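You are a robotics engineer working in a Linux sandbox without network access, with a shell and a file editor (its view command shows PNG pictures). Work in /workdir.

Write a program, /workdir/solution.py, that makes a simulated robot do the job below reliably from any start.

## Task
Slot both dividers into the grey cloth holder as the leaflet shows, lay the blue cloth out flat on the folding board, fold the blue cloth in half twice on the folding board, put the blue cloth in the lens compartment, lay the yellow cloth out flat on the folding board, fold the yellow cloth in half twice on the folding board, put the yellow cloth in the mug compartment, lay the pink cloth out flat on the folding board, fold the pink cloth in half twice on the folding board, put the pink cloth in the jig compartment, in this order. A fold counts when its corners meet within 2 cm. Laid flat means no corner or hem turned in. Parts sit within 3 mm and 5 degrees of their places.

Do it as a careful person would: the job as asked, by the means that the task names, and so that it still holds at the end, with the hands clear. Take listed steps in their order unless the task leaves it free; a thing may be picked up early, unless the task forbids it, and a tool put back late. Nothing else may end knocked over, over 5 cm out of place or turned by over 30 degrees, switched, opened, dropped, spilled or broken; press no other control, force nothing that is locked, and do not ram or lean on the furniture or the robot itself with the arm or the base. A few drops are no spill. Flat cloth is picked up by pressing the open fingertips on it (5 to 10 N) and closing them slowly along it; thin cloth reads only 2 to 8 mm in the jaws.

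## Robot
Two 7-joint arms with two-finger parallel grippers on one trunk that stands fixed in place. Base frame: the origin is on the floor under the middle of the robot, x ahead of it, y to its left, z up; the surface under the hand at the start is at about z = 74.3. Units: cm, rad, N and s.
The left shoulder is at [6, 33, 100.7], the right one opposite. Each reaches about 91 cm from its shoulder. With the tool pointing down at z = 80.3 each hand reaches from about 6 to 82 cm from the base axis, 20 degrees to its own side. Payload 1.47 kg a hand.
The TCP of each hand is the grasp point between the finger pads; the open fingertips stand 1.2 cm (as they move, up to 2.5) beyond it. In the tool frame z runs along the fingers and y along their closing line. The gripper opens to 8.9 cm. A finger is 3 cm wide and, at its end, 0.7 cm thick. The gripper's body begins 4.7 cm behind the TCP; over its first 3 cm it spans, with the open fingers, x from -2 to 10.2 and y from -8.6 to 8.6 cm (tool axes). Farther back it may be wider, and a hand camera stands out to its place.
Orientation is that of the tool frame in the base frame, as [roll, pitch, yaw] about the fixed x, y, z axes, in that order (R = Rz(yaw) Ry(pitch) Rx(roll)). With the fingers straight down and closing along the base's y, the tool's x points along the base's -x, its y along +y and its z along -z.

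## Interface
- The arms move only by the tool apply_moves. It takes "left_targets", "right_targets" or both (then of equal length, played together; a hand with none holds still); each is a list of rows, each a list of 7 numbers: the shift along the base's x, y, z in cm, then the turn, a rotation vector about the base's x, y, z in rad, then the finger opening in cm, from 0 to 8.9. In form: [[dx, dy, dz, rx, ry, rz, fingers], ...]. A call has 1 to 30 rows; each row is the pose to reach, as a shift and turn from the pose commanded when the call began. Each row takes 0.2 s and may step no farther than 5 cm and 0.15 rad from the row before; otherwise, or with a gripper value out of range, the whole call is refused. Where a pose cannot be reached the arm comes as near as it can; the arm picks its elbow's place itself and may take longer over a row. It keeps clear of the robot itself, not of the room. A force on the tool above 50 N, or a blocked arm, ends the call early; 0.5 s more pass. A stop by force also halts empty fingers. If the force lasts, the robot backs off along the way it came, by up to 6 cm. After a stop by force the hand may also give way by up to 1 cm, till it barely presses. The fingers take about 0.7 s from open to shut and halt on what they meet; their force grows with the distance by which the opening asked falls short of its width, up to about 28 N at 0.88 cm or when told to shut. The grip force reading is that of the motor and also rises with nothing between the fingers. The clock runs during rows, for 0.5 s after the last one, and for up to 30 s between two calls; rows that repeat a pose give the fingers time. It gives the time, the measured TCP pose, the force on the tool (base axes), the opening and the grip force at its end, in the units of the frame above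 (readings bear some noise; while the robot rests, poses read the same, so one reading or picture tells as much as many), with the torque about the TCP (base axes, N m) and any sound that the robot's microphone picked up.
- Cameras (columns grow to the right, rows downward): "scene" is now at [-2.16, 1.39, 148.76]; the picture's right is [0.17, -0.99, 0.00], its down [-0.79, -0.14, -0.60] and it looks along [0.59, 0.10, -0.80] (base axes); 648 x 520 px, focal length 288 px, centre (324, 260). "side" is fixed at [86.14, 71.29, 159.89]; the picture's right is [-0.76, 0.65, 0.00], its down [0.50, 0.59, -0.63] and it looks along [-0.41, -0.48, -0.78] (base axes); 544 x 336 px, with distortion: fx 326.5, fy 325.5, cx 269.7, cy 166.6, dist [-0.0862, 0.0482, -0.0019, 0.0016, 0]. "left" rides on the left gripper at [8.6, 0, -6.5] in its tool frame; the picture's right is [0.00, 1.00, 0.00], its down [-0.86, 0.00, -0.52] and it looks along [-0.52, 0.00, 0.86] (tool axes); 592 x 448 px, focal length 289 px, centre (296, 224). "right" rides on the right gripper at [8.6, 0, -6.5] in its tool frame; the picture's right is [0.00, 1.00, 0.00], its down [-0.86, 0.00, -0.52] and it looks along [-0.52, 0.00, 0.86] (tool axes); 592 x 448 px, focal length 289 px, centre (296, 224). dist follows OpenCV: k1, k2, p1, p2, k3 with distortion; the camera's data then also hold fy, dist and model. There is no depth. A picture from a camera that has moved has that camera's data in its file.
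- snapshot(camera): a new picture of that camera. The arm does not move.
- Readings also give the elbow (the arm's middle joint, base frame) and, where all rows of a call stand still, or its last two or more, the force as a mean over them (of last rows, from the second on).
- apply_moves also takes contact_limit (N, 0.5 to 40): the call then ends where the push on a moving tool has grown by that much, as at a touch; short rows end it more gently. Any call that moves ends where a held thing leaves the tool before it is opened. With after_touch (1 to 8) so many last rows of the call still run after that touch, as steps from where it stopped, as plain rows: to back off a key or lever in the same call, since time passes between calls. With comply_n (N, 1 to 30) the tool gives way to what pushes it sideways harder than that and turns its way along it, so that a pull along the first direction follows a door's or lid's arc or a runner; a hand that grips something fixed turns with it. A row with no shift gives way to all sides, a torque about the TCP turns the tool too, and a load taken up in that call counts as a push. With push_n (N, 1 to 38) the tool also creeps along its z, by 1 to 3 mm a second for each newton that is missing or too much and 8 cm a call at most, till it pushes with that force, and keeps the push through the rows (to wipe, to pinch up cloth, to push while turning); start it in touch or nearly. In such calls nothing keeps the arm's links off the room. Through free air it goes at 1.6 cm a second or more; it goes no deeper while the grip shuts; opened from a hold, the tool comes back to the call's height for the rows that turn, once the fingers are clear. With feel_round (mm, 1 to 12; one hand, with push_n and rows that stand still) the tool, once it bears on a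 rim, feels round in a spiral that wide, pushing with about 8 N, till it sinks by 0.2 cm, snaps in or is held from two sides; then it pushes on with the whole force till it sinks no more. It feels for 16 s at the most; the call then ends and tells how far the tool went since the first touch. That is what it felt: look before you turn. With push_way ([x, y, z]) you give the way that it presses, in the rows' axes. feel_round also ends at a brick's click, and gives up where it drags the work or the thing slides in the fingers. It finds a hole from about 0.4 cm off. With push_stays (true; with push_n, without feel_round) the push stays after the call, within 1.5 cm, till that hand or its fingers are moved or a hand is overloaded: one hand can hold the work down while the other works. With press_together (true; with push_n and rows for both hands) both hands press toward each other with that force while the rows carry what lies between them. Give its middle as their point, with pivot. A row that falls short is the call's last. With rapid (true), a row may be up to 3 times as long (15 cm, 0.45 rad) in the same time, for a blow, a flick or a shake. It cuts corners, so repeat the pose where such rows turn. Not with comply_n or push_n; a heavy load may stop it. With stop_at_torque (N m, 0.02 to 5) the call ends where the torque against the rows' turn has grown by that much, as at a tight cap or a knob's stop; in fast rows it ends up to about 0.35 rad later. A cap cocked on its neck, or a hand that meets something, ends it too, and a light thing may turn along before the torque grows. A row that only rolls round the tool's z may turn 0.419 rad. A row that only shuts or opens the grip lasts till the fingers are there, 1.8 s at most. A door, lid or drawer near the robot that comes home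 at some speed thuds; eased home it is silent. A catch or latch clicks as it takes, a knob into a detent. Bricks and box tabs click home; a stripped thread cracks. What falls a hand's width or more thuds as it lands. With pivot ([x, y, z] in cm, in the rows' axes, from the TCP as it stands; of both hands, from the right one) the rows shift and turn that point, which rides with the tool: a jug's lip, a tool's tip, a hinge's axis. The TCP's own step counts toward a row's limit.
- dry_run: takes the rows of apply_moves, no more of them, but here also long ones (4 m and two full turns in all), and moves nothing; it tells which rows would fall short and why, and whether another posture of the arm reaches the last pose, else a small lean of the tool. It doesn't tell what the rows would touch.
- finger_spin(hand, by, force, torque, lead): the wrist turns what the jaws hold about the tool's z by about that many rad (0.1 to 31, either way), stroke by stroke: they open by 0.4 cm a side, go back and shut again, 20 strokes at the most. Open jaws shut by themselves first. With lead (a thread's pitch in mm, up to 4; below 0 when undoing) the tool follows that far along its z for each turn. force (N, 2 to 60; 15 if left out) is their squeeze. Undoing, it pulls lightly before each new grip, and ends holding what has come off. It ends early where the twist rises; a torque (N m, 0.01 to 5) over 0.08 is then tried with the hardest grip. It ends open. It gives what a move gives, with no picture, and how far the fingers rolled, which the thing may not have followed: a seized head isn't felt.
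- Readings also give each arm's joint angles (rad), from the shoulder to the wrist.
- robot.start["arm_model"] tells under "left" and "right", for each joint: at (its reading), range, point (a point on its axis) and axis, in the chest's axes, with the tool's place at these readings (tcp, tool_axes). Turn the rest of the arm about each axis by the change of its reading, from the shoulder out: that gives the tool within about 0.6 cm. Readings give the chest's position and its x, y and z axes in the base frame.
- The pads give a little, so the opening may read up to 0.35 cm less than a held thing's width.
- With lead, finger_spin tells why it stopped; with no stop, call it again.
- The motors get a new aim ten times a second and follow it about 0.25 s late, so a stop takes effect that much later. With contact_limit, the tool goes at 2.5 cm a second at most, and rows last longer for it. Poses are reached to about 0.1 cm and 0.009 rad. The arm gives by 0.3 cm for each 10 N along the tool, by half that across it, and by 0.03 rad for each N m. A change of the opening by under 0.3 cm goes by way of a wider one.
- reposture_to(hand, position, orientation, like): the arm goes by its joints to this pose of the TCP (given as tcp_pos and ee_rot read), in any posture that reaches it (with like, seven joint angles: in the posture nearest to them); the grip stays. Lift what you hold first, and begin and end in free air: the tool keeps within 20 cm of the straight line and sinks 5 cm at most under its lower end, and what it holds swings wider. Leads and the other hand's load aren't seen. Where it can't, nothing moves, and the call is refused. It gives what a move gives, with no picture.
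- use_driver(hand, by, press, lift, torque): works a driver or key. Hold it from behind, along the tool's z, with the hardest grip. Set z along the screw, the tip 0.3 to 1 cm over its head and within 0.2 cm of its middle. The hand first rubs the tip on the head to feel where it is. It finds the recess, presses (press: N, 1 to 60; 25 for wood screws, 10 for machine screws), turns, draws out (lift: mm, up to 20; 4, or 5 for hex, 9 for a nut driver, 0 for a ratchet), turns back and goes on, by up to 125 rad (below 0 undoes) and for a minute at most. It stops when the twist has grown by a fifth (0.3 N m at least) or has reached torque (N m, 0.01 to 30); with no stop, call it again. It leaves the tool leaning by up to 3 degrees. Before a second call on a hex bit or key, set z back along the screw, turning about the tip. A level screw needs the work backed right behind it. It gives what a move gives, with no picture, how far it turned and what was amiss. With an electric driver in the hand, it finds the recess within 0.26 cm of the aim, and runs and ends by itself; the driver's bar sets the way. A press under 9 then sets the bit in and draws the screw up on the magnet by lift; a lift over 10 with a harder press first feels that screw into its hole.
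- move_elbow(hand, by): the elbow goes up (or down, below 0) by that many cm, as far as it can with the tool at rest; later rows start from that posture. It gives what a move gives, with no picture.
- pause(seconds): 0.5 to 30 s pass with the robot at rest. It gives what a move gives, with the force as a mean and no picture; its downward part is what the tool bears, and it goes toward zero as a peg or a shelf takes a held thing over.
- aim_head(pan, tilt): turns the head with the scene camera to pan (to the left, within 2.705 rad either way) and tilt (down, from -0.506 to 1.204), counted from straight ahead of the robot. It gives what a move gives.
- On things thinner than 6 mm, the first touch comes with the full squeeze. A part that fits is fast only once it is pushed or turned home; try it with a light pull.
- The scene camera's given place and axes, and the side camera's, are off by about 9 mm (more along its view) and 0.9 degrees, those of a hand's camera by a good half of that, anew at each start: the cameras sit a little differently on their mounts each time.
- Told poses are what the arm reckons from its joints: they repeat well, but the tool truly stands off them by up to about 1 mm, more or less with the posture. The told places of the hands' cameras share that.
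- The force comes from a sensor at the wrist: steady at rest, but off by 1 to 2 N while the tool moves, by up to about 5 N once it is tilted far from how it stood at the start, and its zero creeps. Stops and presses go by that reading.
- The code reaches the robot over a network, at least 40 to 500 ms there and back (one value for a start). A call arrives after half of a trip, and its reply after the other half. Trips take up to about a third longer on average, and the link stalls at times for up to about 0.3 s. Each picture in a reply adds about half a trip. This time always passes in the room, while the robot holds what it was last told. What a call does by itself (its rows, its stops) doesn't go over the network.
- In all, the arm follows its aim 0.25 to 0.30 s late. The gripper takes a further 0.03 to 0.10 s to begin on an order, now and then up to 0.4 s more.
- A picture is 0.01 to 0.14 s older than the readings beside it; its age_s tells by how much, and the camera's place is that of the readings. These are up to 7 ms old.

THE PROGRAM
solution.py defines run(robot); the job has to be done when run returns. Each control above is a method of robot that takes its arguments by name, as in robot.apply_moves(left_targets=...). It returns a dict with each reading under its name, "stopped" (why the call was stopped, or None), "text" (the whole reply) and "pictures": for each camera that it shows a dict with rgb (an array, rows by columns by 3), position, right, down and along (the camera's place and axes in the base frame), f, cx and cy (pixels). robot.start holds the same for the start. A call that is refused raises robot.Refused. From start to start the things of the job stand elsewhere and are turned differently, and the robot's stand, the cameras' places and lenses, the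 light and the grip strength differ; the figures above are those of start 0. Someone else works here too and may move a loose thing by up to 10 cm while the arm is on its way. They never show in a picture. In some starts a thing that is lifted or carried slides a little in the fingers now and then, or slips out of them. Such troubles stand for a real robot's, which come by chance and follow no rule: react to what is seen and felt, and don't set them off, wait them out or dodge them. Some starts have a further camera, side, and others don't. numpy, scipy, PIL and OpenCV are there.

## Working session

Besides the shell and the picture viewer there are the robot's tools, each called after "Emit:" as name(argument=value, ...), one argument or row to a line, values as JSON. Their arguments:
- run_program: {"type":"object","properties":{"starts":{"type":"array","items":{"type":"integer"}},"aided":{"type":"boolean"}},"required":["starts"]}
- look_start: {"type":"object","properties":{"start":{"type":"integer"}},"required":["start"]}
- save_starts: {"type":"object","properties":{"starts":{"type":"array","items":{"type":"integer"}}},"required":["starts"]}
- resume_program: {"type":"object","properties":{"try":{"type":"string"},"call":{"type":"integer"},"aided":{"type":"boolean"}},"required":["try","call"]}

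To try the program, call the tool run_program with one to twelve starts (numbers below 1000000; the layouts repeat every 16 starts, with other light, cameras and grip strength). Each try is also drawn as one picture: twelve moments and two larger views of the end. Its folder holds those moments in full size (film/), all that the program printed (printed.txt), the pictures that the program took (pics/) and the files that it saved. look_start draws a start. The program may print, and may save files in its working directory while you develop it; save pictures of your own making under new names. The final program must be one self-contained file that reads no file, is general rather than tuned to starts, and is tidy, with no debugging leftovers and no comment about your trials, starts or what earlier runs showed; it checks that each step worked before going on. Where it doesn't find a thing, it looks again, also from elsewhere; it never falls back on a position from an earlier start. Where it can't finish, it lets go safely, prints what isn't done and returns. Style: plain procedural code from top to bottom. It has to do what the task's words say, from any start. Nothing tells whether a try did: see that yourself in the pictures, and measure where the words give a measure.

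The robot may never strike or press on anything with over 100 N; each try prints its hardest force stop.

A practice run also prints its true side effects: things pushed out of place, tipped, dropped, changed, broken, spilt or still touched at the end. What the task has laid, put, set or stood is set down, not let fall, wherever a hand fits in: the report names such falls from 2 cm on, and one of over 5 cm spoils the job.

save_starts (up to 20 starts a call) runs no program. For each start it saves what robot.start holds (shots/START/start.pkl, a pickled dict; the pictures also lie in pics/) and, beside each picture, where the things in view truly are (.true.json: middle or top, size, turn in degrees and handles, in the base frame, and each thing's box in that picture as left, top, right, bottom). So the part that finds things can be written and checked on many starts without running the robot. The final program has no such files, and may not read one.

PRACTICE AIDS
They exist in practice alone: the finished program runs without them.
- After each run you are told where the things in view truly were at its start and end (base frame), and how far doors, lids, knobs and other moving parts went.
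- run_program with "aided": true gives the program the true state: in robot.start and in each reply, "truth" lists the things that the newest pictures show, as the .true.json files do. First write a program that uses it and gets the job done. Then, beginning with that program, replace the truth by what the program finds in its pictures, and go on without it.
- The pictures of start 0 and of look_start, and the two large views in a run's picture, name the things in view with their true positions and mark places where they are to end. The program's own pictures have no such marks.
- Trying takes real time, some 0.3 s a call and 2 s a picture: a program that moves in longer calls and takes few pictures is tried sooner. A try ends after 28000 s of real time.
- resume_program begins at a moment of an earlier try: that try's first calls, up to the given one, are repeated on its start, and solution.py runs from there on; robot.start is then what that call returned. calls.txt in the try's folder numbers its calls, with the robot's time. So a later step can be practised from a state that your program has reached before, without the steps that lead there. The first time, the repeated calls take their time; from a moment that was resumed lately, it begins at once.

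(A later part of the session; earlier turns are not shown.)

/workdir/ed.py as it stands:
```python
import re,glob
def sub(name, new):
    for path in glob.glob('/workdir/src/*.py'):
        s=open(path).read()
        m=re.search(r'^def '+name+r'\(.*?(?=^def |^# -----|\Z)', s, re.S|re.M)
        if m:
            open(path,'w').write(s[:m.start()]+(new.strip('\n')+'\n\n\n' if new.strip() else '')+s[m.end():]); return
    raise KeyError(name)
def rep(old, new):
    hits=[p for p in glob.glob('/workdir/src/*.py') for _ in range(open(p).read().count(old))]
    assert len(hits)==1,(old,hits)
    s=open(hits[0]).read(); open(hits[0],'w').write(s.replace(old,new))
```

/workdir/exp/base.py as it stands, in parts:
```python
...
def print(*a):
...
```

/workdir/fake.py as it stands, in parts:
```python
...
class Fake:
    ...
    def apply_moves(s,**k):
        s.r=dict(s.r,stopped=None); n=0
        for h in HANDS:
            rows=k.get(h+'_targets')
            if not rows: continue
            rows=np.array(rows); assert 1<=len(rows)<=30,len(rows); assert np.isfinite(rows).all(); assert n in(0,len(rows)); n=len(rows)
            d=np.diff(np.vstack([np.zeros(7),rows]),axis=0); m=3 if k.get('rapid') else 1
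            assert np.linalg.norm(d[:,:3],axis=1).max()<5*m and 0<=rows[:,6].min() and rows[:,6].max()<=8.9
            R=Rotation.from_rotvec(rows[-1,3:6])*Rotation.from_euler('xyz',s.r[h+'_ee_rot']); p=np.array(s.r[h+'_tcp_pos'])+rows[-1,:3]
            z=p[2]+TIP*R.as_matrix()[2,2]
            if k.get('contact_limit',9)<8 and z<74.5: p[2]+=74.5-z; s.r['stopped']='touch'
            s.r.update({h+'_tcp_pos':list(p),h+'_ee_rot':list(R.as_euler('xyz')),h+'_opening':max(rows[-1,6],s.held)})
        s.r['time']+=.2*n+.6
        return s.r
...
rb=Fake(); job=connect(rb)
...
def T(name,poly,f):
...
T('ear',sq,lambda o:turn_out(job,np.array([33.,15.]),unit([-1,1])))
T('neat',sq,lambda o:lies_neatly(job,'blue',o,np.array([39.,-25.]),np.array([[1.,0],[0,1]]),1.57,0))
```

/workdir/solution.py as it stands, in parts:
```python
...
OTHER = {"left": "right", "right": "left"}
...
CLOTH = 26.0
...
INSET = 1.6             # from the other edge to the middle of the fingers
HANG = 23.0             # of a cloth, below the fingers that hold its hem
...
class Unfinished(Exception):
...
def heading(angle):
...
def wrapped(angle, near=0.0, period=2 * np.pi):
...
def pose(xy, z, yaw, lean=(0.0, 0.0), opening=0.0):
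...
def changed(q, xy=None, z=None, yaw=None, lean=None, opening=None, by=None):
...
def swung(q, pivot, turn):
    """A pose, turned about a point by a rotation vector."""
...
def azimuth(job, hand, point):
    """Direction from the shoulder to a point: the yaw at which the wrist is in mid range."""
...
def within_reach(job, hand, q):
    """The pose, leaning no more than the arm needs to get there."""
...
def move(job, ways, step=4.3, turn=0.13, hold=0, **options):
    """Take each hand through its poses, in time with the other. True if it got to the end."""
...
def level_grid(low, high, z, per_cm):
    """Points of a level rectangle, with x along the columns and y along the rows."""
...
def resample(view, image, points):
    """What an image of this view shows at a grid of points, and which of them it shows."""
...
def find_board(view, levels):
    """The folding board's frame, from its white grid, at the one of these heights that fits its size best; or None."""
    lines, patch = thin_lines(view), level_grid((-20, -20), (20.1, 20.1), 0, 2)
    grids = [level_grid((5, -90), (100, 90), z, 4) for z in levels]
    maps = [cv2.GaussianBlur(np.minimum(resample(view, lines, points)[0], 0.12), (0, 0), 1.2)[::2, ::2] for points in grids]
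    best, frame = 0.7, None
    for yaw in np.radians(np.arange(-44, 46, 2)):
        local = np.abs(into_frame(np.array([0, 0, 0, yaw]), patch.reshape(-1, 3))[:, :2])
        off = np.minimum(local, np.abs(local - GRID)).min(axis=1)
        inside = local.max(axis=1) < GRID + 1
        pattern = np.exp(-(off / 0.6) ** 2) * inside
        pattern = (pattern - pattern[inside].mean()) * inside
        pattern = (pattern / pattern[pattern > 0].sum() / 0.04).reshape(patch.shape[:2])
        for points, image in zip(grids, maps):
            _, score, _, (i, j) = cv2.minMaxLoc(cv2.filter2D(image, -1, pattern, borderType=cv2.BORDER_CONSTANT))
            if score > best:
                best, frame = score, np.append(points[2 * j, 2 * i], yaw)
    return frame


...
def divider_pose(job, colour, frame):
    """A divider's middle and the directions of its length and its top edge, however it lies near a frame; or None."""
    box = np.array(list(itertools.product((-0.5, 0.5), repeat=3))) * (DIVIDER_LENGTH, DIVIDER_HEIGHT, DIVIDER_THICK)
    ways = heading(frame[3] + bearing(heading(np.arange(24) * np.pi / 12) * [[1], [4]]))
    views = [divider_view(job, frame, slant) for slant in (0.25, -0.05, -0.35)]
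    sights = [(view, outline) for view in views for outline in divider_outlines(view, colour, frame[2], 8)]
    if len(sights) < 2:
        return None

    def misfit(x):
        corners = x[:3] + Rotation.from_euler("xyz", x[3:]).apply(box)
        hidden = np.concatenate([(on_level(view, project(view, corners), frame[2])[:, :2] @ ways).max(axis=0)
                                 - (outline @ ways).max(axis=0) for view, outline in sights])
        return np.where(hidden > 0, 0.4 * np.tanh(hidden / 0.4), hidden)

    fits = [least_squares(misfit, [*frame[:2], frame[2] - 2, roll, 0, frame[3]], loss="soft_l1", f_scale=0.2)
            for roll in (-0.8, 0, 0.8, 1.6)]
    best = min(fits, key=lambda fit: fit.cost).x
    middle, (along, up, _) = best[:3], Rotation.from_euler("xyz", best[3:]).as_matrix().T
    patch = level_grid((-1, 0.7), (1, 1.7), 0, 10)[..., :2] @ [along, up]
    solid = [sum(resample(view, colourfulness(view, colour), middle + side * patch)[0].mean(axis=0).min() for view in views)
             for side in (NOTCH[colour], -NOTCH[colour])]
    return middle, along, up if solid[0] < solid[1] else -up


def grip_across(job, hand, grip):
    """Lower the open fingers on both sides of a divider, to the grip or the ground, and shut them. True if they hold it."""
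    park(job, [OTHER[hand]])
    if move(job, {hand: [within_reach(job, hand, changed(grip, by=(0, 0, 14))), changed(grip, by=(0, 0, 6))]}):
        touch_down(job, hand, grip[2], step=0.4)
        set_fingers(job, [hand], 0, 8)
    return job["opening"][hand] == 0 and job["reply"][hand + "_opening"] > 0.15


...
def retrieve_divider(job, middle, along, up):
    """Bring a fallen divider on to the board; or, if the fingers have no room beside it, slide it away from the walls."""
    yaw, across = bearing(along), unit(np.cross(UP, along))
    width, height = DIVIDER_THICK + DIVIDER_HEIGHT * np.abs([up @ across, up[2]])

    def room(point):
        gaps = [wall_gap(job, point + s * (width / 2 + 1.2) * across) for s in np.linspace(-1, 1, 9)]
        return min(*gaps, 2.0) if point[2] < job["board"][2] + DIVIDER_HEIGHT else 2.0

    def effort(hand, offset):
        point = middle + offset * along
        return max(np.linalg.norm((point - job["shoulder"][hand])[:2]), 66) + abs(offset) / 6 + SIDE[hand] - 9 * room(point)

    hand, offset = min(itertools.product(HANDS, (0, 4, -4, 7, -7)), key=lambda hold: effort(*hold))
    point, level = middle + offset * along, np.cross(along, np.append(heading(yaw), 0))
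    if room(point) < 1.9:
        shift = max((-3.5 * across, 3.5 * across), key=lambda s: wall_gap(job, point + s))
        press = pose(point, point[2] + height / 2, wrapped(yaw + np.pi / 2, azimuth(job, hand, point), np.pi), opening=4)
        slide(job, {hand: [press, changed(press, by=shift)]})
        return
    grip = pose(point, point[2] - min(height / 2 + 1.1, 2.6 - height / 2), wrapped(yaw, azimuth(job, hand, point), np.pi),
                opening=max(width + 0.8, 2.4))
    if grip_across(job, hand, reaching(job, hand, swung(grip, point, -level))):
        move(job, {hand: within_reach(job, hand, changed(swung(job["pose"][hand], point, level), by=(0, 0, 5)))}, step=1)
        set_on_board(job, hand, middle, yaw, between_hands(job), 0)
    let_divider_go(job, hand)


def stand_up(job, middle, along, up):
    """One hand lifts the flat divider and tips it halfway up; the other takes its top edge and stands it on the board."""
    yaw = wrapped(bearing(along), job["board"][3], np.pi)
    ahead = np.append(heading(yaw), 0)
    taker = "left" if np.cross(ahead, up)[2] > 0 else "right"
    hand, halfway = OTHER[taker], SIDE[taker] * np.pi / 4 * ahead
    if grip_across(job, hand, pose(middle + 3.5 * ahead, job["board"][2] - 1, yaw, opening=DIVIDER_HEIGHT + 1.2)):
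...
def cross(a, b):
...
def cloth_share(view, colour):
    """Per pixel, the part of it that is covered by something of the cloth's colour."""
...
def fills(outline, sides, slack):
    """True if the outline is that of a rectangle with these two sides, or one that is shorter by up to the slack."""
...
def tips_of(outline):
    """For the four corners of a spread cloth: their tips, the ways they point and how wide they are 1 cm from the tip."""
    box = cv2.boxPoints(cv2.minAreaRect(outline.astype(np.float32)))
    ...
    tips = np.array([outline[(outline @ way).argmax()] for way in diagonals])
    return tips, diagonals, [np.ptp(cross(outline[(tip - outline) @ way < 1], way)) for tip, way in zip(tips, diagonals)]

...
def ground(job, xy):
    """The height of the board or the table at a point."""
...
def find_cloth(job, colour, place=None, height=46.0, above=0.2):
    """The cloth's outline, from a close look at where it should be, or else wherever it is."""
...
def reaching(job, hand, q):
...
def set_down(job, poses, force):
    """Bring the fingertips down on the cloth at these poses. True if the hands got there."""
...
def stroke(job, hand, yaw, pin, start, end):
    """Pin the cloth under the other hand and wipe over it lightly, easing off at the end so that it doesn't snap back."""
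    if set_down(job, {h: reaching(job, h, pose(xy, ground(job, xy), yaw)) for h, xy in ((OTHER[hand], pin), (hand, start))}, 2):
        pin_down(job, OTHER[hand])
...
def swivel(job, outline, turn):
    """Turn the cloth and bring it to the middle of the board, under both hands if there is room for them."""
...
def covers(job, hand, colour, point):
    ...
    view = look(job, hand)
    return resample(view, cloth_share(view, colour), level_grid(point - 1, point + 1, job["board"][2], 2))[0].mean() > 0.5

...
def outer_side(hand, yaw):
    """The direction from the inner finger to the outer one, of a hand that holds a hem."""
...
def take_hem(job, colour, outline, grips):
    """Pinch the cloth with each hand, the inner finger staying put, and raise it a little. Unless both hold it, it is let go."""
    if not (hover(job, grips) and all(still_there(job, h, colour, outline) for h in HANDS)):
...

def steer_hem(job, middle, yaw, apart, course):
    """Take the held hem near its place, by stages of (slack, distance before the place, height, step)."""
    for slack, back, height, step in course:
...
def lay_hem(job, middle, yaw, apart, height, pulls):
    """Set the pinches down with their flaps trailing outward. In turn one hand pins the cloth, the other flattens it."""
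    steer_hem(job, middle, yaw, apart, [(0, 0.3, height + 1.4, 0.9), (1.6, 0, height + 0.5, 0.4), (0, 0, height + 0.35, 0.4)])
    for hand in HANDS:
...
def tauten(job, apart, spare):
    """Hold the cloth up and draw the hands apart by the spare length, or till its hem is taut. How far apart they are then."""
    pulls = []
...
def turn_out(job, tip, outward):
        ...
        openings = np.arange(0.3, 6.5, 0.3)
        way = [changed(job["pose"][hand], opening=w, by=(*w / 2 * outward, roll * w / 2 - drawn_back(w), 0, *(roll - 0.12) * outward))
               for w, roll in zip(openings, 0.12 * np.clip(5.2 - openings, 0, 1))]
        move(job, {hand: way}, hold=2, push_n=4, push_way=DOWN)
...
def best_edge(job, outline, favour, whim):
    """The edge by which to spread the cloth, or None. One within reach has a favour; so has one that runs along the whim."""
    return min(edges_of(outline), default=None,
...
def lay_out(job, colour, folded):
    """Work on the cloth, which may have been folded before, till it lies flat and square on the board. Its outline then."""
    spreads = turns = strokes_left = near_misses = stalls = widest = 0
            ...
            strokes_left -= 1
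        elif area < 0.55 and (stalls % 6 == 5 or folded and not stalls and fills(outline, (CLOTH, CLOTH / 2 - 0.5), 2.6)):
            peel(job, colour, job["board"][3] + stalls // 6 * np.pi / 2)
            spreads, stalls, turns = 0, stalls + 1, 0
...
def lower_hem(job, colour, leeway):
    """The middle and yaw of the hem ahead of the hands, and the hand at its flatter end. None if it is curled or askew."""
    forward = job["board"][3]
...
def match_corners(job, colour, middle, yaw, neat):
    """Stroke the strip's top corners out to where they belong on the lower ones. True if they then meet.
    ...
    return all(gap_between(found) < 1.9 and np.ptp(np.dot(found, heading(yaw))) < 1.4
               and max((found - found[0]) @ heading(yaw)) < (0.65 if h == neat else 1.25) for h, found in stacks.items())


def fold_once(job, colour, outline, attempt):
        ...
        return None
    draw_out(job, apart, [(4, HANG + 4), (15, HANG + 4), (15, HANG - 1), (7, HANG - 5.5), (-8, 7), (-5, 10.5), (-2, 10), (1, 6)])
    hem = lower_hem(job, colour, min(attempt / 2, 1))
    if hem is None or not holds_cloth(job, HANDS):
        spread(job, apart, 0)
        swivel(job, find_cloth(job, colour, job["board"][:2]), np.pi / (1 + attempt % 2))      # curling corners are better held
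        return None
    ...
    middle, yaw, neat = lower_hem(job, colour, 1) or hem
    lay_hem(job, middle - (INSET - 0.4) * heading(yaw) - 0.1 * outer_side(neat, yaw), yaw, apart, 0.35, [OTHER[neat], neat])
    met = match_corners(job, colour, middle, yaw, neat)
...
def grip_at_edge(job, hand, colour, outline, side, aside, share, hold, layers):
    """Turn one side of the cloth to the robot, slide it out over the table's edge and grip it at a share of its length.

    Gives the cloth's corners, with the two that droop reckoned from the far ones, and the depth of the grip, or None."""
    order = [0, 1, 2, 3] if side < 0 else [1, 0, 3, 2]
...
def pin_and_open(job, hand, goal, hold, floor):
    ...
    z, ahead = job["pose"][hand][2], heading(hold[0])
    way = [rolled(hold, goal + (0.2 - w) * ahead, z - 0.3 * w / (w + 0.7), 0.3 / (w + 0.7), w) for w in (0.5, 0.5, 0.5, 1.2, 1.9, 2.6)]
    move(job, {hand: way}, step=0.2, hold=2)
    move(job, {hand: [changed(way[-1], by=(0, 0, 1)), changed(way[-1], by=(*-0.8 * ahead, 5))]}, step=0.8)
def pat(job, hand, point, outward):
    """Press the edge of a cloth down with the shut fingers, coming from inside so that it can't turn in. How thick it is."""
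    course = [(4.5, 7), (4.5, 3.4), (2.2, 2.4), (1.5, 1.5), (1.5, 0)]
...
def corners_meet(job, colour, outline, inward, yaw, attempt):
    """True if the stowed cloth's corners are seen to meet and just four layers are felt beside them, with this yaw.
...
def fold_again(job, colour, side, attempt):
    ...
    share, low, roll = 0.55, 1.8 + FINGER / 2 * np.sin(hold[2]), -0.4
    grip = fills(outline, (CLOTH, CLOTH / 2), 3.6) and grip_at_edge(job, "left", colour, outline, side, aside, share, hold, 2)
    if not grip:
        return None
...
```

```bash
cd /workdir && cp solution.py /tmp/before.py && sed -i "s/lies_neatly(job,'blue',o,np.array(\[39.,-25.\]),/corners_meet(job,'blue',o,/" fake.py && sed -i "s/^        s.r=dict(s.r,stopped=None); n=0/        s.r=dict(s.r,stopped=None); n=0; s.h=getattr(s,'h',0)+sum(np.abs(np.array(v,float)).sum() for v in k.values())/" fake.py && cat >> fake.py <<'E'
def layer_corners(v,c,p,o): return [p[:2]-heading(o)*.3,p[:2]+heading(o)*.3]
T('neat',sq,lambda o:corners_meet(job,'blue',o,np.array([[1.,0],[0,1]]),1.57,0))
T('match',strip,lambda o:match_corners(job,'blue',np.array([53,3.5]),0.0,'left'))
def layer_corners(v,c,p,o): return []
T('neat',sq,lambda o:corners_meet(job,'blue',o,np.array([[1.,0],[0,1]]),1.57,0))
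print('%.4f'%rb.h)
E
timeout 100 python3 fake.py | tail -6; python3 - <<'E'
from ed import *
R=[('''(0, 0), 1.2)[::2, ::2] for points in grids]''','''(0, 0), 1.2)[::2, ::2]
            for points in grids]'''),
('''.mean(axis=0).min() for view in views)
             for side in''','''.mean(axis=0).min()
                 for view in views) for side in'''),
('Lower the open fingers on both sides of a divider, to the grip or the ground, and shut them. True if they hold it.','Lower the open fingers round a divider, to the grip or the ground, and shut them. True if they hold it.'),
('Bring a fallen divider on to the board; or, if the fingers have no room beside it, slide it away from the walls.','Bring a fallen divider on to the board, or slide it away from walls that leave the fingers no room.'),
('''        return max(np.linalg.norm((point - job["shoulder"][hand])[:2]), 66) + abs''','''        reach = np.linalg.norm((point - job["shoulder"][hand])[:2])
        return max(reach, 66) + abs'''),
('''wrapped(yaw + np.pi / 2, azimuth(job, hand, point), np.pi), opening=4)''','''wrapped(yaw + np.pi / 2, azimuth(job, hand, point), np.pi),
                     opening=4)'''),
(''' 2.6 - height / 2), wrapped(yaw, azimuth(job, hand, point), np.pi),
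                opening=''',''' 2.6 - height / 2),
                wrapped(yaw, azimuth(job, hand, point), np.pi), opening='''),
('''        move(job, {hand: within_reach(job, hand, changed(swung(job["pose"][hand], point, level), by=(0, 0, 5)))}, step=1)''','''        lifted = changed(swung(job["pose"][hand], point, level), by=(0, 0, 5))
        move(job, {hand: within_reach(job, hand, lifted)}, step=1)'''),
('One hand lifts the flat divider and tips it halfway up; the other takes its top edge and stands it on the board.','One hand lifts the flat divider and tips it halfway up; the other takes its top edge and sets it down.'),
('For the four corners of a spread cloth: their tips, the ways they point and how wide they are 1 cm from the tip.',"The tips of a spread cloth's four corners, the ways they point and how wide they are 1 cm from the tip."),
('''    return tips, diagonals, [np.ptp(cross(outline[(tip - outline) @ way < 1], way)) for tip, way in zip(tips, diagonals)]''','''    widths = [np.ptp(cross(outline[(tip - outline) @ way < 1], way)) for tip, way in zip(tips, diagonals)]
    return tips, diagonals, widths'''),
("wipe over it lightly, easing off at the end so that it doesn't snap back.","wipe over it lightly, then ease off so that it doesn't snap back."),
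('''    if set_down(job, {h: reaching(job, h, pose(xy, ground(job, xy), yaw)) for h, xy in ((OTHER[hand], pin), (hand, start))}, 2):''','''    places = {OTHER[hand]: pin, hand: start}
    if set_down(job, {h: reaching(job, h, pose(xy, ground(job, xy), yaw)) for h, xy in places.items()}, 2):'''),
('''    return resample(view, cloth_share(view, colour), level_grid(point - 1, point + 1, job["board"][2], 2))[0].mean() > 0.5''','''    points = level_grid(point - 1, point + 1, job["board"][2], 2)
    return resample(view, cloth_share(view, colour), points)[0].mean() > 0.5'''),
('and raise it a little. Unless both hold it, it is let go.','and raise it a little. True if both hold it.'),
('Set the pinches down with their flaps trailing outward. In turn one hand pins the cloth, the other flattens it.','Set the pinches down, their flaps trailing outward. In turn one hand pins the cloth and one flattens it.'),
('''    steer_hem(job, middle, yaw, apart, [(0, 0.3, height''','''    steer_hem(job, middle, yaw, apart,
              [(0, 0.3, height'''),
('Hold the cloth up and draw the hands apart by the spare length, or till its hem is taut. How far apart they are then.','Hold the cloth up and draw the hands apart by the spare length, or till its hem is taut. Their distance then.'),
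('''        way = [changed(job["pose"][hand], opening=w, by=(*w / 2''','''        way = [changed(job["pose"][hand], opening=w,
                       by=(*w / 2'''),
('The edge by which to spread the cloth, or None. One within reach has a favour; so has one that runs along the whim.','The edge by which to spread the cloth, or None. One within reach is favoured; so is one along the whim.'),
('Work on the cloth, which may have been folded before, till it lies flat and square on the board. Its outline then.','Work on the cloth, which may have been folded, till it lies flat and square on the board. Its outline then.'),
('''        elif area < 0.55 and (stalls % 6 == 5 or folded''','''        elif area < 0.55 and (stalls % 6 == 5
                              or folded'''),
('and the hand at its flatter end. None if it is curled or askew.','and the hand at its flatter end. None if curled or askew.'),
('''(0.65 if h == neat else 1.25) for h, found in stacks.items())''','''(0.65 if h == neat else 1.25)
               for h, found in stacks.items())'''),
('''(7, HANG - 5.5), (-8, 7), (-5, 10.5)''','''(7, HANG - 5.5),
                          (-8, 7), (-5, 10.5)'''),
('''        swivel(job, find_cloth(job, colour, job["board"][:2]), np.pi / (1 + attempt % 2))      # curling corners are better held''','''        turn = np.pi / (1 + attempt % 2)        # brings a curling corner round to the hands
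        swivel(job, find_cloth(job, colour, job["board"][:2]), turn)'''),
('''    lay_hem(job, middle - (INSET - 0.4) * heading(yaw) - 0.1 * outer_side(neat, yaw), yaw,''','''    place = middle - (INSET - 0.4) * heading(yaw) - 0.1 * outer_side(neat, yaw)
    lay_hem(job, place, yaw,'''),
("Gives the cloth's corners, with the two that droop reckoned from the far ones, and the depth of the grip, or None.","Gives its corners, with the two that droop reckoned from the far ones, and the depth of the grip, or None."),
('''0.3 / (w + 0.7), w) for w in (0.5''','''0.3 / (w + 0.7), w)
           for w in (0.5'''),
("Press the edge of a cloth down with the shut fingers, coming from inside so that it can't turn in. How thick it is.","Press a cloth's edge down with the shut fingers, from inside so that it can't turn in. How thick it is."),
('''    grip = fills(outline, (CLOTH, CLOTH / 2), 3.6) and grip_at_edge(job, "left", colour, outline, side, aside, share, hold, 2)
    if not grip:''','''    if not fills(outline, (CLOTH, CLOTH / 2), 3.6):
        return None
    grip = grip_at_edge(job, "left", colour, outline, side, aside, share, hold, 2)
    if grip is None:''')]
for a,b in R: rep(a,b)
E
python3 fin.py; awk 'length>120{print NR": "$0}' solution.py; timeout 100 python3 fake.py | tail -22; grep -n "DBG\|V\[\|mark(\|log(\|truth\|open(" solution.py; rm -rf src_060; cp -r src src_060; cp solution.py final_060.py
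```

```text
ear ok None 21s
neat ok False 19s
neat ok False 19s
match ok True 6s
neat ok False 4s
135500.3059
undefined set() unused set()
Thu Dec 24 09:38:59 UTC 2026
[] 1979
lay unfinished it would not lie flat in good time
F1 ok 1 100s
peel ok None 100s
unfold ok None 161s
F2 ok None 276s
S ok False 324s
peel ok None 96s
unfold ok None 187s
F2 ok None 277s
S ok False 356s
match ok False 83s
ear ok None 21s
neat ok False 19s
neat ok False 19s
match ok True 6s
neat ok False 4s
135500.3059
1049:    light = resample(view, np.log(view["rgb"].astype(np.float32).max(axis=2) + 5), points)[0]
1350:def pull_open(job, outline, attempt):
1618:            pull_open(job, outline, attempt)
1822:def pin_and_open(job, hand, goal, hold, floor):
1931:    pin_and_open(job, "right", goal, hold, floor)
```

Emit:
run_program(
  starts=[300,301,302,303,304,305,306,307,308,309,310,311],
  aided=false,
)

```text
start 300: the program ran to its end; ended at 6089 s after 2966 calls; force stops 0; side effects: none; picture: runs/060_start300/film.png
truly, at the start (base frame, cm): green divider middle [69.1, 13.7, 76.6], turned -90.0 degrees; orange divider middle [73.0, 13.5, 76.6], turned -90.0 degrees; blue cloth middle [40.8, 45.5, 75.2], its own corners [[48.9, 37.7, 74.1], [50.6, 55.1, 74.1], [32.7, 55.0, 74.1], [31.6, 35.3, 74.1]], 50% lying open; folding board top [50.0, 13.5, 74.3], turned 90.0 degrees; lens compartment top [43.9, -14.9, 74.4], turned 90.0 degrees; yellow cloth middle [54.8, 43.5, 75.5], its own corners [[49.0, 34.6, 74.1], [58.7, 34.6, 74.1], [60.0, 50.8, 74.1], [49.6, 49.2, 74.1]], 31% lying open; mug compartment top [43.9, -32.1, 74.4], turned 90.0 degrees; pink cloth middle [72.2, 46.8, 74.2], its own corners [[87.1, 35.0, 74.1], [84.1, 60.8, 74.2], [58.0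, 57.7, 74.6], [60.9, 32.7, 74.2]], 100% lying open; jig compartment top [61.1, -14.9, 74.4], turned 90.0 degrees
truly, at the end (base frame, cm): green divider middle [52.5, -23.5, 76.6], turned -90.0 degrees; orange divider middle [52.5, -23.5, 76.6], turned -180.0 degrees; blue cloth middle [44.2, -15.7, 75.0], its own corners [[49.8, -9.3, 75.1], [50.7, -10.4, 75.1], [50.6, -10.2, 74.7], [50.9, -10.1, 74.5]], 27% lying open; folding board top [50.0, 13.5, 74.3], turned 90.0 degrees; lens compartment top [43.9, -14.9, 74.4], turned 90.0 degrees; yellow cloth middle [44.1, -33.0, 74.9], its own corners [[49.8, -26.5, 74.5], [49.4, -26.5, 74.7], [50.5, -26.5, 74.5], [50.1, -27.6, 75.2]], 28% lying open; mug compartment top [43.9, -32.1, 74.4], turned 90.0 degrees; pink cloth middle [61.3, -13.9, 75.0], its own corners [[54.7, -8.2, 75.1], [55.5, -8.0, 75.0], [55.5, -8.7, 75.6], [54.9, -8.2, 74.9]], 27% lying open; jig compartment top [61.1, -14.9, 74.4], turned 90.0 degrees

start 301: the program ran to its end; ended at 5233 s after 2084 calls; force stops 0; side effects: none; picture: runs/060_start301/film.png
truly, at the start (base frame, cm): green divider middle [59.0, -31.5, 76.6], turned -90.0 degrees; orange divider middle [63.0, -31.5, 76.6], turned -90.0 degrees; blue cloth middle [34.0, 3.1, 75.6], its own corners [[41.7, -4.7, 76.8], [45.8, 12.1, 74.1], [25.0, 10.7, 75.1], [26.9, -10.1, 74.3]], 52% lying open; folding board top [40.0, -31.5, 74.3], turned 90.0 degrees; lens compartment top [33.9, -59.9, 74.4], turned 90.0 degrees; yellow cloth middle [44.8, -1.5, 75.5], its own corners [[39.0, -10.4, 74.1], [48.7, -10.4, 74.1], [50.0, 5.8, 74.1], [39.6, 4.2, 74.1]], 31% lying open; mug compartment top [33.9, -77.1, 74.4], turned 90.0 degrees; pink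 cloth middle [60.9, 2.4, 75.3], its own corners [[67.2, -5.4, 75.4], [72.3, 10.6, 74.1], [51.2, 9.8, 74.4], [50.9, -7.6, 74.1]], 48% lying open; jig compartment top [51.1, -59.9, 74.4], turned 90.0 degrees; leaflet middle [79.0, -22.8, 87.3], turned -83.0 degrees
truly, at the end (base frame, cm): green divider middle [42.5, -68.6, 76.6], turned -90.0 degrees; orange divider middle [42.4, -68.5, 76.6], turned -180.0 degrees; blue cloth middle [34.3, -60.9, 75.0], its own corners [[40.1, -54.8, 74.5], [39.7, -54.9, 74.7], [40.1, -54.1, 74.8], [39.4, -53.9, 75.6]], 27% lying open; folding board top [40.0, -31.5, 74.3], turned 90.0 degrees; lens compartment top [33.9, -59.9, 74.4], turned 90.0 degrees; yellow cloth middle [33.6, -77.9, 75.0], its own corners [[26.8, -72.2, 75.2], [27.1, -72.4, 74.9], [28.4, -71.3, 75.3], [27.4, -72.7, 75.3]], 27% lying open; mug compartment top [33.9, -77.1, 74.4], turned 90.0 degrees; pink cloth middle [52.2, -60.5, 75.1], its own corners [[46.3, -65.4, 75.7], [46.6, -66.6, 75.7], [46.0, -66.8, 74.7], [46.4, -67.0, 74.5]], 28% lying open; jig compartment top [51.1, -59.9, 74.4], turned 90.0 degrees

start 302: the program ran to its end; ended at 5487 s after 2583 calls; force stops 0; side effects: none; picture: runs/060_start302/film.png
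truly, at the start (base frame, cm): green divider middle [69.0, 8.5, 76.6], turned -90.0 degrees; orange divider middle [73.0, 8.5, 76.6], turned -90.0 degrees; blue cloth middle [44.8, 41.0, 75.8], its own corners [[53.0, 32.9, 74.2], [53.5, 50.0, 76.5], [38.2, 51.1, 74.1], [38.3, 29.9, 74.1]], 46% lying open; folding board top [50.0, 8.5, 74.3], turned 90.0 degrees; lens compartment top [43.9, -19.9, 74.4], turned 90.0 degrees; yellow cloth middle [54.8, 38.5, 75.5], its own corners [[49.7, 29.3, 74.1], [58.7, 29.6, 74.1], [60.0, 45.8, 74.1], [49.6, 44.2, 74.1]], 31% lying open; mug compartment top [43.9, -37.1, 74.4], turned 90.0 degrees; pink cloth middle [73.5, 41.4, 74.1], its own corners [[89.7, 31.5, 74.1], [83.7, 56.7, 74.2], [58.4, 50.8, 75.1], [63.9, 26.1, 74.2]], 100% lying open; jig compartment top [61.1, -19.9, 74.4], turned 90.0 degrees
truly, at the end (base frame, cm): green divider middle [52.5, -28.5, 76.6], turned -90.0 degrees; orange divider middle [52.5, -28.5, 76.6], turned 180.0 degrees; blue cloth middle [46.1, 8.1, 74.9], its own corners [[57.9, 21.2, 74.4], [57.3, -4.0, 74.9], [45.5, 6.6, 74.7], [41.7, 10.3, 75.1]], 70% lying open; folding board top [50.0, 8.5, 74.3], turned 90.0 degrees; lens compartment top [43.9, -19.9, 74.4], turned 90.0 degrees; yellow cloth middle [54.7, 37.6, 75.3], its own corners [[50.7, 27.1, 74.1], [60.0, 29.0, 74.1], [60.0, 45.9, 74.1], [48.2, 41.7, 74.2]], 34% lying open; mug compartment top [43.9, -37.1, 74.4], turned 90.0 degrees; pink cloth middle [73.4, 41.4, 74.1], its own corners [[89.7, 31.5, 74.1], [83.7, 56.7, 74.2], [58.2, 50.9, 74.1], [63.9, 26.1, 74.2]], 100% lying open; jig compartment top [61.1, -19.9, 74.4], turned 90.0 degrees
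Stopped, as its folds would not come out well. Not done: lay out, fold and stow the blue cloth; lay out, fold and stow the yellow cloth; lay out, fold and stow the pink cloth

start 303: the program ran to its end; ended at 1346 s after 647 calls; force stops 0; side effects: none; picture: runs/060_start303/film.png
truly, at the start (base frame, cm): green divider middle [74.0, 2.9, 76.6], turned -90.0 degrees; orange divider middle [78.0, 3.5, 76.6], turned -90.0 degrees; blue cloth middle [50.0, 34.2, 76.0], its own corners [[56.5, 25.9, 74.1], [60.2, 42.3, 75.9], [43.1, 44.4, 76.2], [41.4, 22.9, 74.1]], 49% lying open; folding board top [55.0, 3.5, 74.3], turned 90.0 degrees; lens compartment top [48.9, -24.9, 74.4], turned 90.0 degrees; yellow cloth middle [59.8, 33.5, 75.5], its own corners [[54.3, 24.4, 74.1], [63.7, 24.6, 74.1], [65.0, 40.8, 74.1], [54.6, 39.2, 74.1]], 31% lying open; mug compartment top [48.9, -42.1, 74.4], turned 90.0 degrees; pink cloth middle [75.5, 34.7, 75.2], its own corners [[86.0, 25.6, 74.7], [84.2, 45.4, 74.1], [66.3, 43.2, 74.1], [67.4, 24.5, 74.1]], 51% lying open; jig compartment top [66.1, -24.9, 74.4], turned 90.0 degrees
truly, at the end (base frame, cm): green divider middle [57.5, -33.6, 76.6], turned -90.0 degrees; orange divider middle [57.6, -33.5, 76.6], turned 180.0 degrees; blue cloth middle [49.2, -26.2, 74.9], its own corners [[55.2, -20.1, 74.6], [55.3, -20.3, 74.7], [55.4, -19.7, 74.9], [54.7, -20.4, 75.6]], 27% lying open; folding board top [55.0, 3.5, 74.3], turned 90.0 degrees; lens compartment top [48.9, -24.9, 74.4], turned 90.0 degrees; yellow cloth middle [49.6, -42.7, 74.9], its own corners [[55.2, -36.3, 75.6], [56.0, -36.6, 74.5], [55.8, -36.5, 74.7], [55.1, -36.7, 74.8]], 27% lying open; mug compartment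 top [48.9, -42.1, 74.4], turned 90.0 degrees; pink cloth middle [66.2, -25.6, 75.0], its own corners [[59.6, -31.1, 75.0], [60.0, -31.4, 74.7], [59.9, -31.3, 74.5], [61.0, -31.2, 74.5]], 26% lying open; jig compartment top [66.1, -24.9, 74.4], turned 90.0 degrees

start 304: the program ran to its end; ended at 1286 s after 605 calls; force stops 0; side effects: none; picture: runs/060_start304/film.png
truly, at the start (base frame, cm): green divider middle [69.0, 13.5, 76.6], turned -90.0 degrees; orange divider middle [73.0, 13.5, 76.6], turned -90.0 degrees; blue cloth middle [42.8, 45.5, 75.4], its own corners [[48.0, 37.5, 75.8], [54.5, 53.0, 74.2], [35.3, 55.5, 74.1], [33.3, 38.0, 74.4]], 47% lying open; folding board top [50.0, 13.5, 74.3], turned 90.0 degrees; lens compartment top [43.9, -14.9, 74.4], turned 90.0 degrees; yellow cloth middle [54.8, 43.5, 75.5], its own corners [[49.5, 34.4, 74.1], [58.7, 34.6, 74.1], [60.0, 50.8, 74.1], [49.6, 49.1, 74.1]], 31% lying open; mug compartment top [43.9, -32.1, 74.4], turned 90.0 degrees; pink cloth middle [71.2, 47.3, 75.2], its own corners [[81.6, 38.4, 74.7], [78.9, 58.6, 74.1], [64.5, 56.0, 74.1], [61.1, 38.2, 74.1]], 51% lying open; jig compartment top [61.1, -14.9, 74.4], turned 90.0 degrees
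truly, at the end (base frame, cm): green divider middle [52.5, -23.5, 76.6], turned -90.0 degrees; orange divider middle [52.5, -23.5, 76.6], turned 180.0 degrees; blue cloth middle [43.0, -15.0, 74.9], its own corners [[37.1, -9.0, 76.2], [36.8, -9.2, 75.3], [37.1, -8.9, 74.9], [37.4, -8.6, 74.5]], 27% lying open; folding board top [50.0, 13.5, 74.3], turned 90.0 degrees; lens compartment top [43.9, -14.9, 74.4], turned 90.0 degrees; yellow cloth middle [44.2, -33.0, 75.1], its own corners [[50.2, -26.7, 74.5], [49.7, -27.3, 74.7], [49.9, -26.3, 74.8], [49.5, -26.2, 75.1]], 26% lying open; mug compartment top [43.9, -32.1, 74.4], turned 90.0 degrees; pink cloth middle [61.7, -15.8, 74.9], its own corners [[55.2, -21.6, 76.0], [55.1, -21.5, 75.3], [56.1, -21.6, 75.2], [55.2, -21.1, 75.0]], 27% lying open; jig compartment top [61.1, -14.9, 74.4], turned 90.0 degrees

start 305: the program ran to its end; ended at 3403 s after 1402 calls; force stops 0; side effects: none; picture: runs/060_start305/film.png
truly, at the start (base frame, cm): green divider middle [69.0, -1.5, 76.6], turned -90.0 degrees; orange divider middle [77.2, 0.7, 76.2], turned -89.0 degrees; blue cloth middle [42.3, 26.6, 75.4], its own corners [[49.4, 18.3, 74.1], [53.6, 33.0, 77.0], [33.2, 36.2, 74.1], [31.7, 15.2, 74.2]], 53% lying open; folding board top [50.0, -1.5, 74.3], turned 90.0 degrees; lens compartment top [43.9, -29.9, 74.4], turned 90.0 degrees; yellow cloth middle [54.8, 28.6, 75.5], its own corners [[49.1, 19.6, 74.1], [58.7, 19.6, 74.1], [60.0, 35.8, 74.1], [49.7, 34.2, 74.1]], 31% lying open; mug compartment top [43.9, -47.1, 74.4], turned 90.0 degrees; pink cloth middle [73.4, 33.4, 74.1], its own corners [[85.0, 18.2, 74.1], [88.5, 44.0, 74.2], [62.5, 47.7, 74.1], [59.8, 22.5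, 76.7]], 100% lying open; jig compartment top [61.1, -29.9, 74.4], turned 90.0 degrees
truly, at the end (base frame, cm): green divider middle [52.5, -38.6, 76.6], turned -90.0 degrees; orange divider middle [52.5, -38.5, 76.6], turned -180.0 degrees; blue cloth middle [42.9, -30.4, 75.0], its own corners [[37.5, -23.8, 75.4], [37.2, -24.0, 75.0], [37.0, -24.0, 74.8], [37.2, -24.6, 74.5]], 26% lying open; folding board top [50.0, -1.5, 74.3], turned 90.0 degrees; lens compartment top [43.9, -29.9, 74.4], turned 90.0 degrees; yellow cloth middle [43.1, -47.4, 75.0], its own corners [[37.9, -40.9, 75.0], [37.5, -41.1, 74.7], [37.4, -41.1, 74.5], [37.1, -42.7, 74.7]], 26% lying open; mug compartment top [43.9, -47.1, 74.4], turned 90.0 degrees; pink cloth middle [60.1, -30.8, 75.0], its own corners [[53.7, -36.3, 75.4], [53.8, -36.2, 74.5], [53.8, -36.2, 74.7], [54.3, -37.1, 75.1]], 27% lying open; jig compartment top [61.1, -29.9, 74.4], turned 90.0 degrees

start 306: the program ran to its end; ended at 4115 s after 1936 calls; force stops 0; side effects: none; picture: runs/060_start306/film.png
truly, at the start (base frame, cm): green divider middle [59.0, -21.5, 76.6], turned -90.0 degrees; orange divider middle [63.0, -21.5, 76.6], turned -90.0 degrees; blue cloth middle [33.2, 11.3, 75.5], its own corners [[40.1, 2.6, 77.0], [45.5, 19.4, 74.2], [25.6, 20.7, 74.1], [27.1, 0.9, 74.3]], 44% lying open; folding board top [40.0, -21.5, 74.3], turned 90.0 degrees; lens compartment top [33.9, -49.9, 74.4], turned 90.0 degrees; yellow cloth middle [44.8, 8.5, 75.5], its own corners [[39.1, -0.5, 74.1], [48.6, -0.4, 74.1], [50.0, 15.8, 74.1], [39.6, 14.2, 74.1]], 31% lying open; mug compartment top [33.9, -67.1, 74.4], turned 90.0 degrees; pink cloth middle [63.1, 11.6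, 74.2], its own corners [[75.2, -3.1, 74.1], [77.8, 22.6, 74.2], [51.7, 25.6, 74.1], [49.7, 0.0, 76.1]], 100% lying open; jig compartment top [51.1, -49.9, 74.4], turned 90.0 degrees; leaflet middle [75.1, -25.7, 87.3], turned -92.0 degrees
truly, at the end (base frame, cm): green divider middle [42.5, -58.5, 76.6], turned -90.0 degrees; orange divider middle [42.5, -58.4, 76.6], turned -180.0 degrees; blue cloth middle [33.6, -50.3, 75.2], its own corners [[27.2, -44.6, 74.7], [28.2, -44.8, 76.3], [28.2, -43.6, 74.7], [27.0, -45.5, 75.0]], 27% lying open; folding board top [40.0, -21.5, 74.3], turned 90.0 degrees; lens compartment top [33.9, -49.9, 74.4], turned 90.0 degrees; yellow cloth middle [34.4, -67.1, 75.2], its own corners [[40.1, -60.3, 74.5], [38.7, -60.6, 74.9], [38.5, -60.5, 75.1], [40.2, -61.9, 74.5]], 26% lying open; mug compartment top [33.9, -67.1, 74.4], turned 90.0 degrees; pink cloth middle [52.3, -50.6, 74.9], its own corners [[58.4, -44.3, 74.6], [58.4, -44.6, 74.5], [57.4, -44.1, 75.5], [58.6, -44.5, 74.8]], 28% lying open; jig compartment top [51.1, -49.9, 74.4], turned 90.0 degrees

start 307: the program ran to its end; ended at 4214 s after 2092 calls; force stops 0; side effects: none; picture: runs/060_start307/film.png
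truly, at the start (base frame, cm): green divider middle [69.0, 13.5, 76.6], turned -90.0 degrees; orange divider middle [73.0, 13.5, 76.6], turned -90.0 degrees; blue cloth middle [42.8, 45.9, 75.4], its own corners [[47.6, 38.8, 76.7], [53.7, 54.9, 75.2], [37.6, 56.3, 75.1], [37.9, 34.4, 74.3]], 50% lying open; folding board top [50.0, 13.5, 74.3], turned 90.0 degrees; lens compartment top [43.9, -14.9, 74.4], turned 90.0 degrees; yellow cloth middle [54.8, 43.5, 75.5], its own corners [[49.6, 34.4, 74.1], [58.7, 34.6, 74.1], [60.0, 50.8, 74.1], [49.6, 49.2, 74.1]], 31% lying open; mug compartment top [43.9, -32.1, 74.4], turned 90.0 degrees; pink cloth middle [70.2, 43.6, 75.2], its own corners [[80.6, 34.5, 74.7], [76.8, 54.3, 74.1], [62.3, 52.9, 74.1], [60.2, 34.4, 74.1]], 51% lying open; jig compartment top [61.1, -14.9, 74.4], turned 90.0 degrees
truly, at the end (base frame, cm): green divider middle [52.5, -23.5, 76.6], turned -90.0 degrees; orange divider middle [52.5, -23.5, 76.6], turned -180.0 degrees; blue cloth middle [42.4, -14.7, 75.0], its own corners [[37.8, -7.8, 75.4], [36.9, -8.7, 74.5], [36.8, -7.8, 74.8], [41.5, -10.4, 75.3]], 27% lying open; folding board top [50.0, 13.5, 74.3], turned 90.0 degrees; lens compartment top [43.9, -14.9, 74.4], turned 90.0 degrees; yellow cloth middle [42.6, -32.0, 75.2], its own corners [[37.4, -26.0, 75.6], [37.5, -26.6, 74.5], [37.0, -26.6, 74.7], [37.0, -25.6, 74.7]], 26% lying open; mug compartment top [43.9, -32.1, 74.4], turned 90.0 degrees; pink cloth middle [61.7, -15.7, 75.0], its own corners [[55.7, -22.1, 74.6], [55.2, -21.3, 75.3], [55.1, -20.9, 75.8], [56.1, -21.8, 74.5]], 27% lying open; jig compartment top [61.1, -14.9, 74.4], turned 90.0 degrees

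start 308: the program ran to its end; ended at 4198 s after 1990 calls; force stops 0; side effects: none; picture: runs/060_start308/film.png
truly, at the start (base frame, cm): green divider middle [64.0, -6.5, 76.6], turned -90.0 degrees; orange divider middle [67.9, -6.8, 76.6], turned -90.0 degrees; blue cloth middle [35.3, 20.9, 75.2], its own corners [[38.3, 11.7, 74.1], [44.9, 29.6, 76.2], [28.0, 30.6, 74.1], [25.9, 11.8, 74.3]], 50% lying open; folding board top [45.0, -6.5, 74.3], turned 90.0 degrees; lens compartment top [38.9, -34.9, 74.4], turned 90.0 degrees; yellow cloth middle [49.8, 23.5, 75.5], its own corners [[44.6, 14.4, 74.1], [53.7, 14.6, 74.1], [55.0, 30.8, 74.1], [44.6, 29.2, 74.1]], 31% lying open; mug compartment top [38.9, -52.1, 74.4], turned 90.0 degrees; pink cloth middle [69.0, 25.9, 74.1], its own corners [[83.0, 12.9, 74.1], [82.2, 38.8, 74.2], [55.9, 38.3, 74.1], [56.7, 12.6, 74.2]], 100% lying open; jig compartment top [56.1, -34.9, 74.4], turned 90.0 degrees; leaflet middle [82.6, -12.2, 87.3], turned -94.0 degrees
truly, at the end (base frame, cm): green divider middle [47.5, -43.6, 76.6], turned -90.0 degrees; orange divider middle [47.5, -43.5, 76.6], turned -180.0 degrees; blue cloth middle [39.5, -35.5, 75.0], its own corners [[45.8, -29.0, 74.7], [44.6, -28.8, 74.9], [44.7, -29.9, 75.3], [45.7, -29.1, 74.5]], 27% lying open; folding board top [45.0, -6.5, 74.3], turned 90.0 degrees; lens compartment top [38.9, -34.9, 74.4], turned 90.0 degrees; yellow cloth middle [38.4, -52.2, 75.4], its own corners [[32.5, -46.2, 74.5], [32.0, -47.9, 74.5], [33.0, -47.3, 75.9], [31.7, -48.5, 74.5]], 24% lying open; mug compartment top [38.9, -52.1, 74.4], turned 90.0 degrees; pink cloth middle [56.8, -35.6, 74.9], its own corners [[50.0, -41.0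, 75.5], [50.2, -41.4, 74.9], [50.3, -41.4, 74.8], [51.0, -41.5, 74.5]], 27% lying open; jig compartment top [56.1, -34.9, 74.4], turned 90.0 degrees

start 309: the program ran to its end; ended at 839 s after 446 calls; force stops 0; side effects: cl mug cloth on the floor; picture: runs/060_start309/film.png
truly, at the start (base frame, cm): green divider middle [64.0, 3.5, 76.6], turned -90.0 degrees; orange divider middle [68.0, 3.5, 76.6], turned -90.0 degrees; blue cloth middle [35.7, 30.3, 75.4], its own corners [[42.7, 25.4, 74.1], [43.9, 39.5, 76.7], [27.9, 39.1, 74.1], [29.2, 20.8, 74.1]], 44% lying open; folding board top [45.0, 3.5, 74.3], turned 90.0 degrees; lens compartment top [38.9, -24.9, 74.4], turned 90.0 degrees; yellow cloth middle [49.8, 33.5, 75.5], its own corners [[44.1, 24.5, 74.1], [53.7, 24.6, 74.1], [55.0, 40.8, 74.1], [44.6, 39.2, 74.1]], 31% lying open; mug compartment top [38.9, -42.1, 74.4], turned 90.0 degrees; pink cloth middle [65.0, 32.4, 75.5], its own corners [[60.4, 24.2, 74.1], [67.0, 21.6, 74.2], [68.9, 42.7, 74.3], [59.6, 39.9, 74.1]], 32% lying open; jig compartment top [56.1, -24.9, 74.4], turned 90.0 degrees
truly, at the end (base frame, cm): green divider middle [47.5, -33.5, 76.6], turned -90.0 degrees; orange divider middle [47.6, -33.5, 76.6], turned -180.0 degrees; blue cloth middle [37.7, -25.2, 75.1], its own corners [[33.1, -18.6, 75.1], [32.2, -20.6, 74.6], [32.7, -19.4, 74.6], [31.9, -19.0, 74.5]], 25% lying open; folding board top [45.0, 3.5, 74.3], turned 90.0 degrees; lens compartment top [38.9, -24.9, 74.4], turned 90.0 degrees; yellow cloth middle [15.3, 55.5, 0.7], its own corners [[30.6, 62.6, 1.9], [16.1, 51.2, 1.4], [5.4, 44.0, 0.5], [10.6, 63.9, 0.1]], 54% lying open; mug compartment top [38.9, -42.1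, 74.4], turned 90.0 degrees; pink cloth middle [64.9, 32.3, 75.5], its own corners [[61.3, 23.8, 74.1], [67.0, 21.5, 74.2], [69.0, 42.7, 74.3], [59.7, 39.9, 74.1]], 32% lying open; jig compartment top [56.1, -24.9, 74.4], turned 90.0 degrees; leaflet middle [82.9, -2.6, 87.3], turned -90.0 degrees
Stopped, as it is not to be seen. Not done: lay out, fold and stow the yellow cloth; lay out, fold and stow the pink cloth

start 310: the program ran to its end; ended at 1661 s after 676 calls; force stops 0; side effects: none; picture: runs/060_start310/film.png
truly, at the start (base frame, cm): green divider middle [69.0, 3.5, 76.6], turned -90.0 degrees; orange divider middle [73.0, 3.5, 76.6], turned -90.0 degrees; blue cloth middle [42.0, 37.3, 75.3], its own corners [[48.7, 29.6, 74.1], [53.2, 46.7, 74.4], [34.3, 47.1, 76.3], [33.0, 29.3, 74.4]], 50% lying open; folding board top [50.0, 3.5, 74.3], turned 90.0 degrees; lens compartment top [43.9, -24.9, 74.4], turned 90.0 degrees; yellow cloth middle [54.8, 33.5, 75.5], its own corners [[49.1, 24.6, 74.1], [58.7, 24.6, 74.1], [60.0, 40.8, 74.1], [49.6, 39.2, 74.1]], 31% lying open; mug compartment top [43.9, -42.1, 74.4], turned 90.0 degrees; pink cloth middle [73.8, 37.7, 75.2], its own corners [[82.4, 28.5, 74.1], [82.1, 48.1, 74.1], [66.2, 46.8, 74.1], [63.6, 29.1, 74.1]], 50% lying open; jig compartment top [61.1, -24.9, 74.4], turned 90.0 degrees
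truly, at the end (base frame, cm): green divider middle [52.5, -33.5, 76.6], turned -90.0 degrees; orange divider middle [52.6, -33.5, 76.6], turned -180.0 degrees; blue cloth middle [43.4, -25.9, 74.9], its own corners [[37.8, -19.1, 75.7], [37.0, -20.2, 75.0], [37.5, -20.2, 74.9], [37.8, -19.9, 74.5]], 27% lying open; folding board top [50.0, 3.5, 74.3], turned 90.0 degrees; lens compartment top [43.9, -24.9, 74.4], turned 90.0 degrees; yellow cloth middle [43.1, -42.9, 75.0], its own corners [[36.9, -36.8, 74.7], [37.6, -36.2, 74.5], [38.3, -36.2, 75.0], [38.0, -36.9, 74.9]], 27% lying open; mug compartment top [43.9, -42.1, 74.4], turned 90.0 degrees; pink cloth middle [61.4, -25.1, 74.9], its own corners [[55.3, -30.8, 74.7], [56.3, -30.9, 74.5], [55.6, -31.6, 75.5], [55.2, -32.0, 74.9]], 27% lying open; jig compartment top [61.1, -24.9, 74.4], turned 90.0 degrees

start 311: the program ran to its end; ended at 4902 s after 2352 calls; force stops 0; side effects: none; picture: runs/060_start311/film.png
truly, at the start (base frame, cm): green divider middle [64.0, -1.5, 76.6], turned -90.0 degrees; orange divider middle [68.0, -1.5, 76.6], turned -90.0 degrees; blue cloth middle [37.6, 30.0, 75.6], its own corners [[44.1, 23.2, 76.3], [49.0, 38.5, 75.2], [30.2, 40.3, 75.3], [29.0, 19.4, 74.8]], 44% lying open; folding board top [45.0, -1.5, 74.3], turned 90.0 degrees; lens compartment top [38.9, -29.9, 74.4], turned 90.0 degrees; yellow cloth middle [49.8, 28.5, 75.5], its own corners [[44.1, 19.5, 74.1], [53.7, 19.6, 74.1], [55.0, 35.8, 74.1], [44.6, 34.2, 74.1]], 31% lying open; mug compartment top [38.9, -47.1, 74.4], turned 90.0 degrees; pink cloth middle [67.1, 31.9, 75.2], its own corners [[75.2, 23.7, 74.6], [74.8, 41.8, 74.1], [57.6, 40.5, 74.1], [57.9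, 22.5, 74.1]], 47% lying open; jig compartment top [56.1, -29.9, 74.4], turned 90.0 degrees
truly, at the end (base frame, cm): green divider middle [47.5, -38.6, 76.6], turned -90.0 degrees; orange divider middle [47.6, -38.6, 76.6], turned -180.0 degrees; blue cloth middle [38.4, -30.7, 74.9], its own corners [[33.0, -23.9, 75.6], [32.4, -24.3, 75.0], [33.1, -24.4, 74.9], [32.9, -24.7, 74.5]], 27% lying open; folding board top [45.0, -1.5, 74.3], turned 90.0 degrees; lens compartment top [38.9, -29.9, 74.4], turned 90.0 degrees; yellow cloth middle [37.3, -47.8, 75.0], its own corners [[31.5, -42.2, 74.7], [32.2, -41.4, 75.0], [31.9, -41.3, 75.5], [33.0, -42.0, 74.7]], 26% lying open; mug compartment top [38.9, -47.1, 74.4], turned 90.0 degrees; pink cloth middle [56.2, -30.5, 75.2], its own corners [[50.9, -37.4, 74.5], [51.0, -36.5, 74.9], [51.0, -36.7, 75.3], [50.7, -36.1, 74.5]], 26% lying open; jig compartment top [56.1, -29.9, 74.4], turned 90.0 degrees
```

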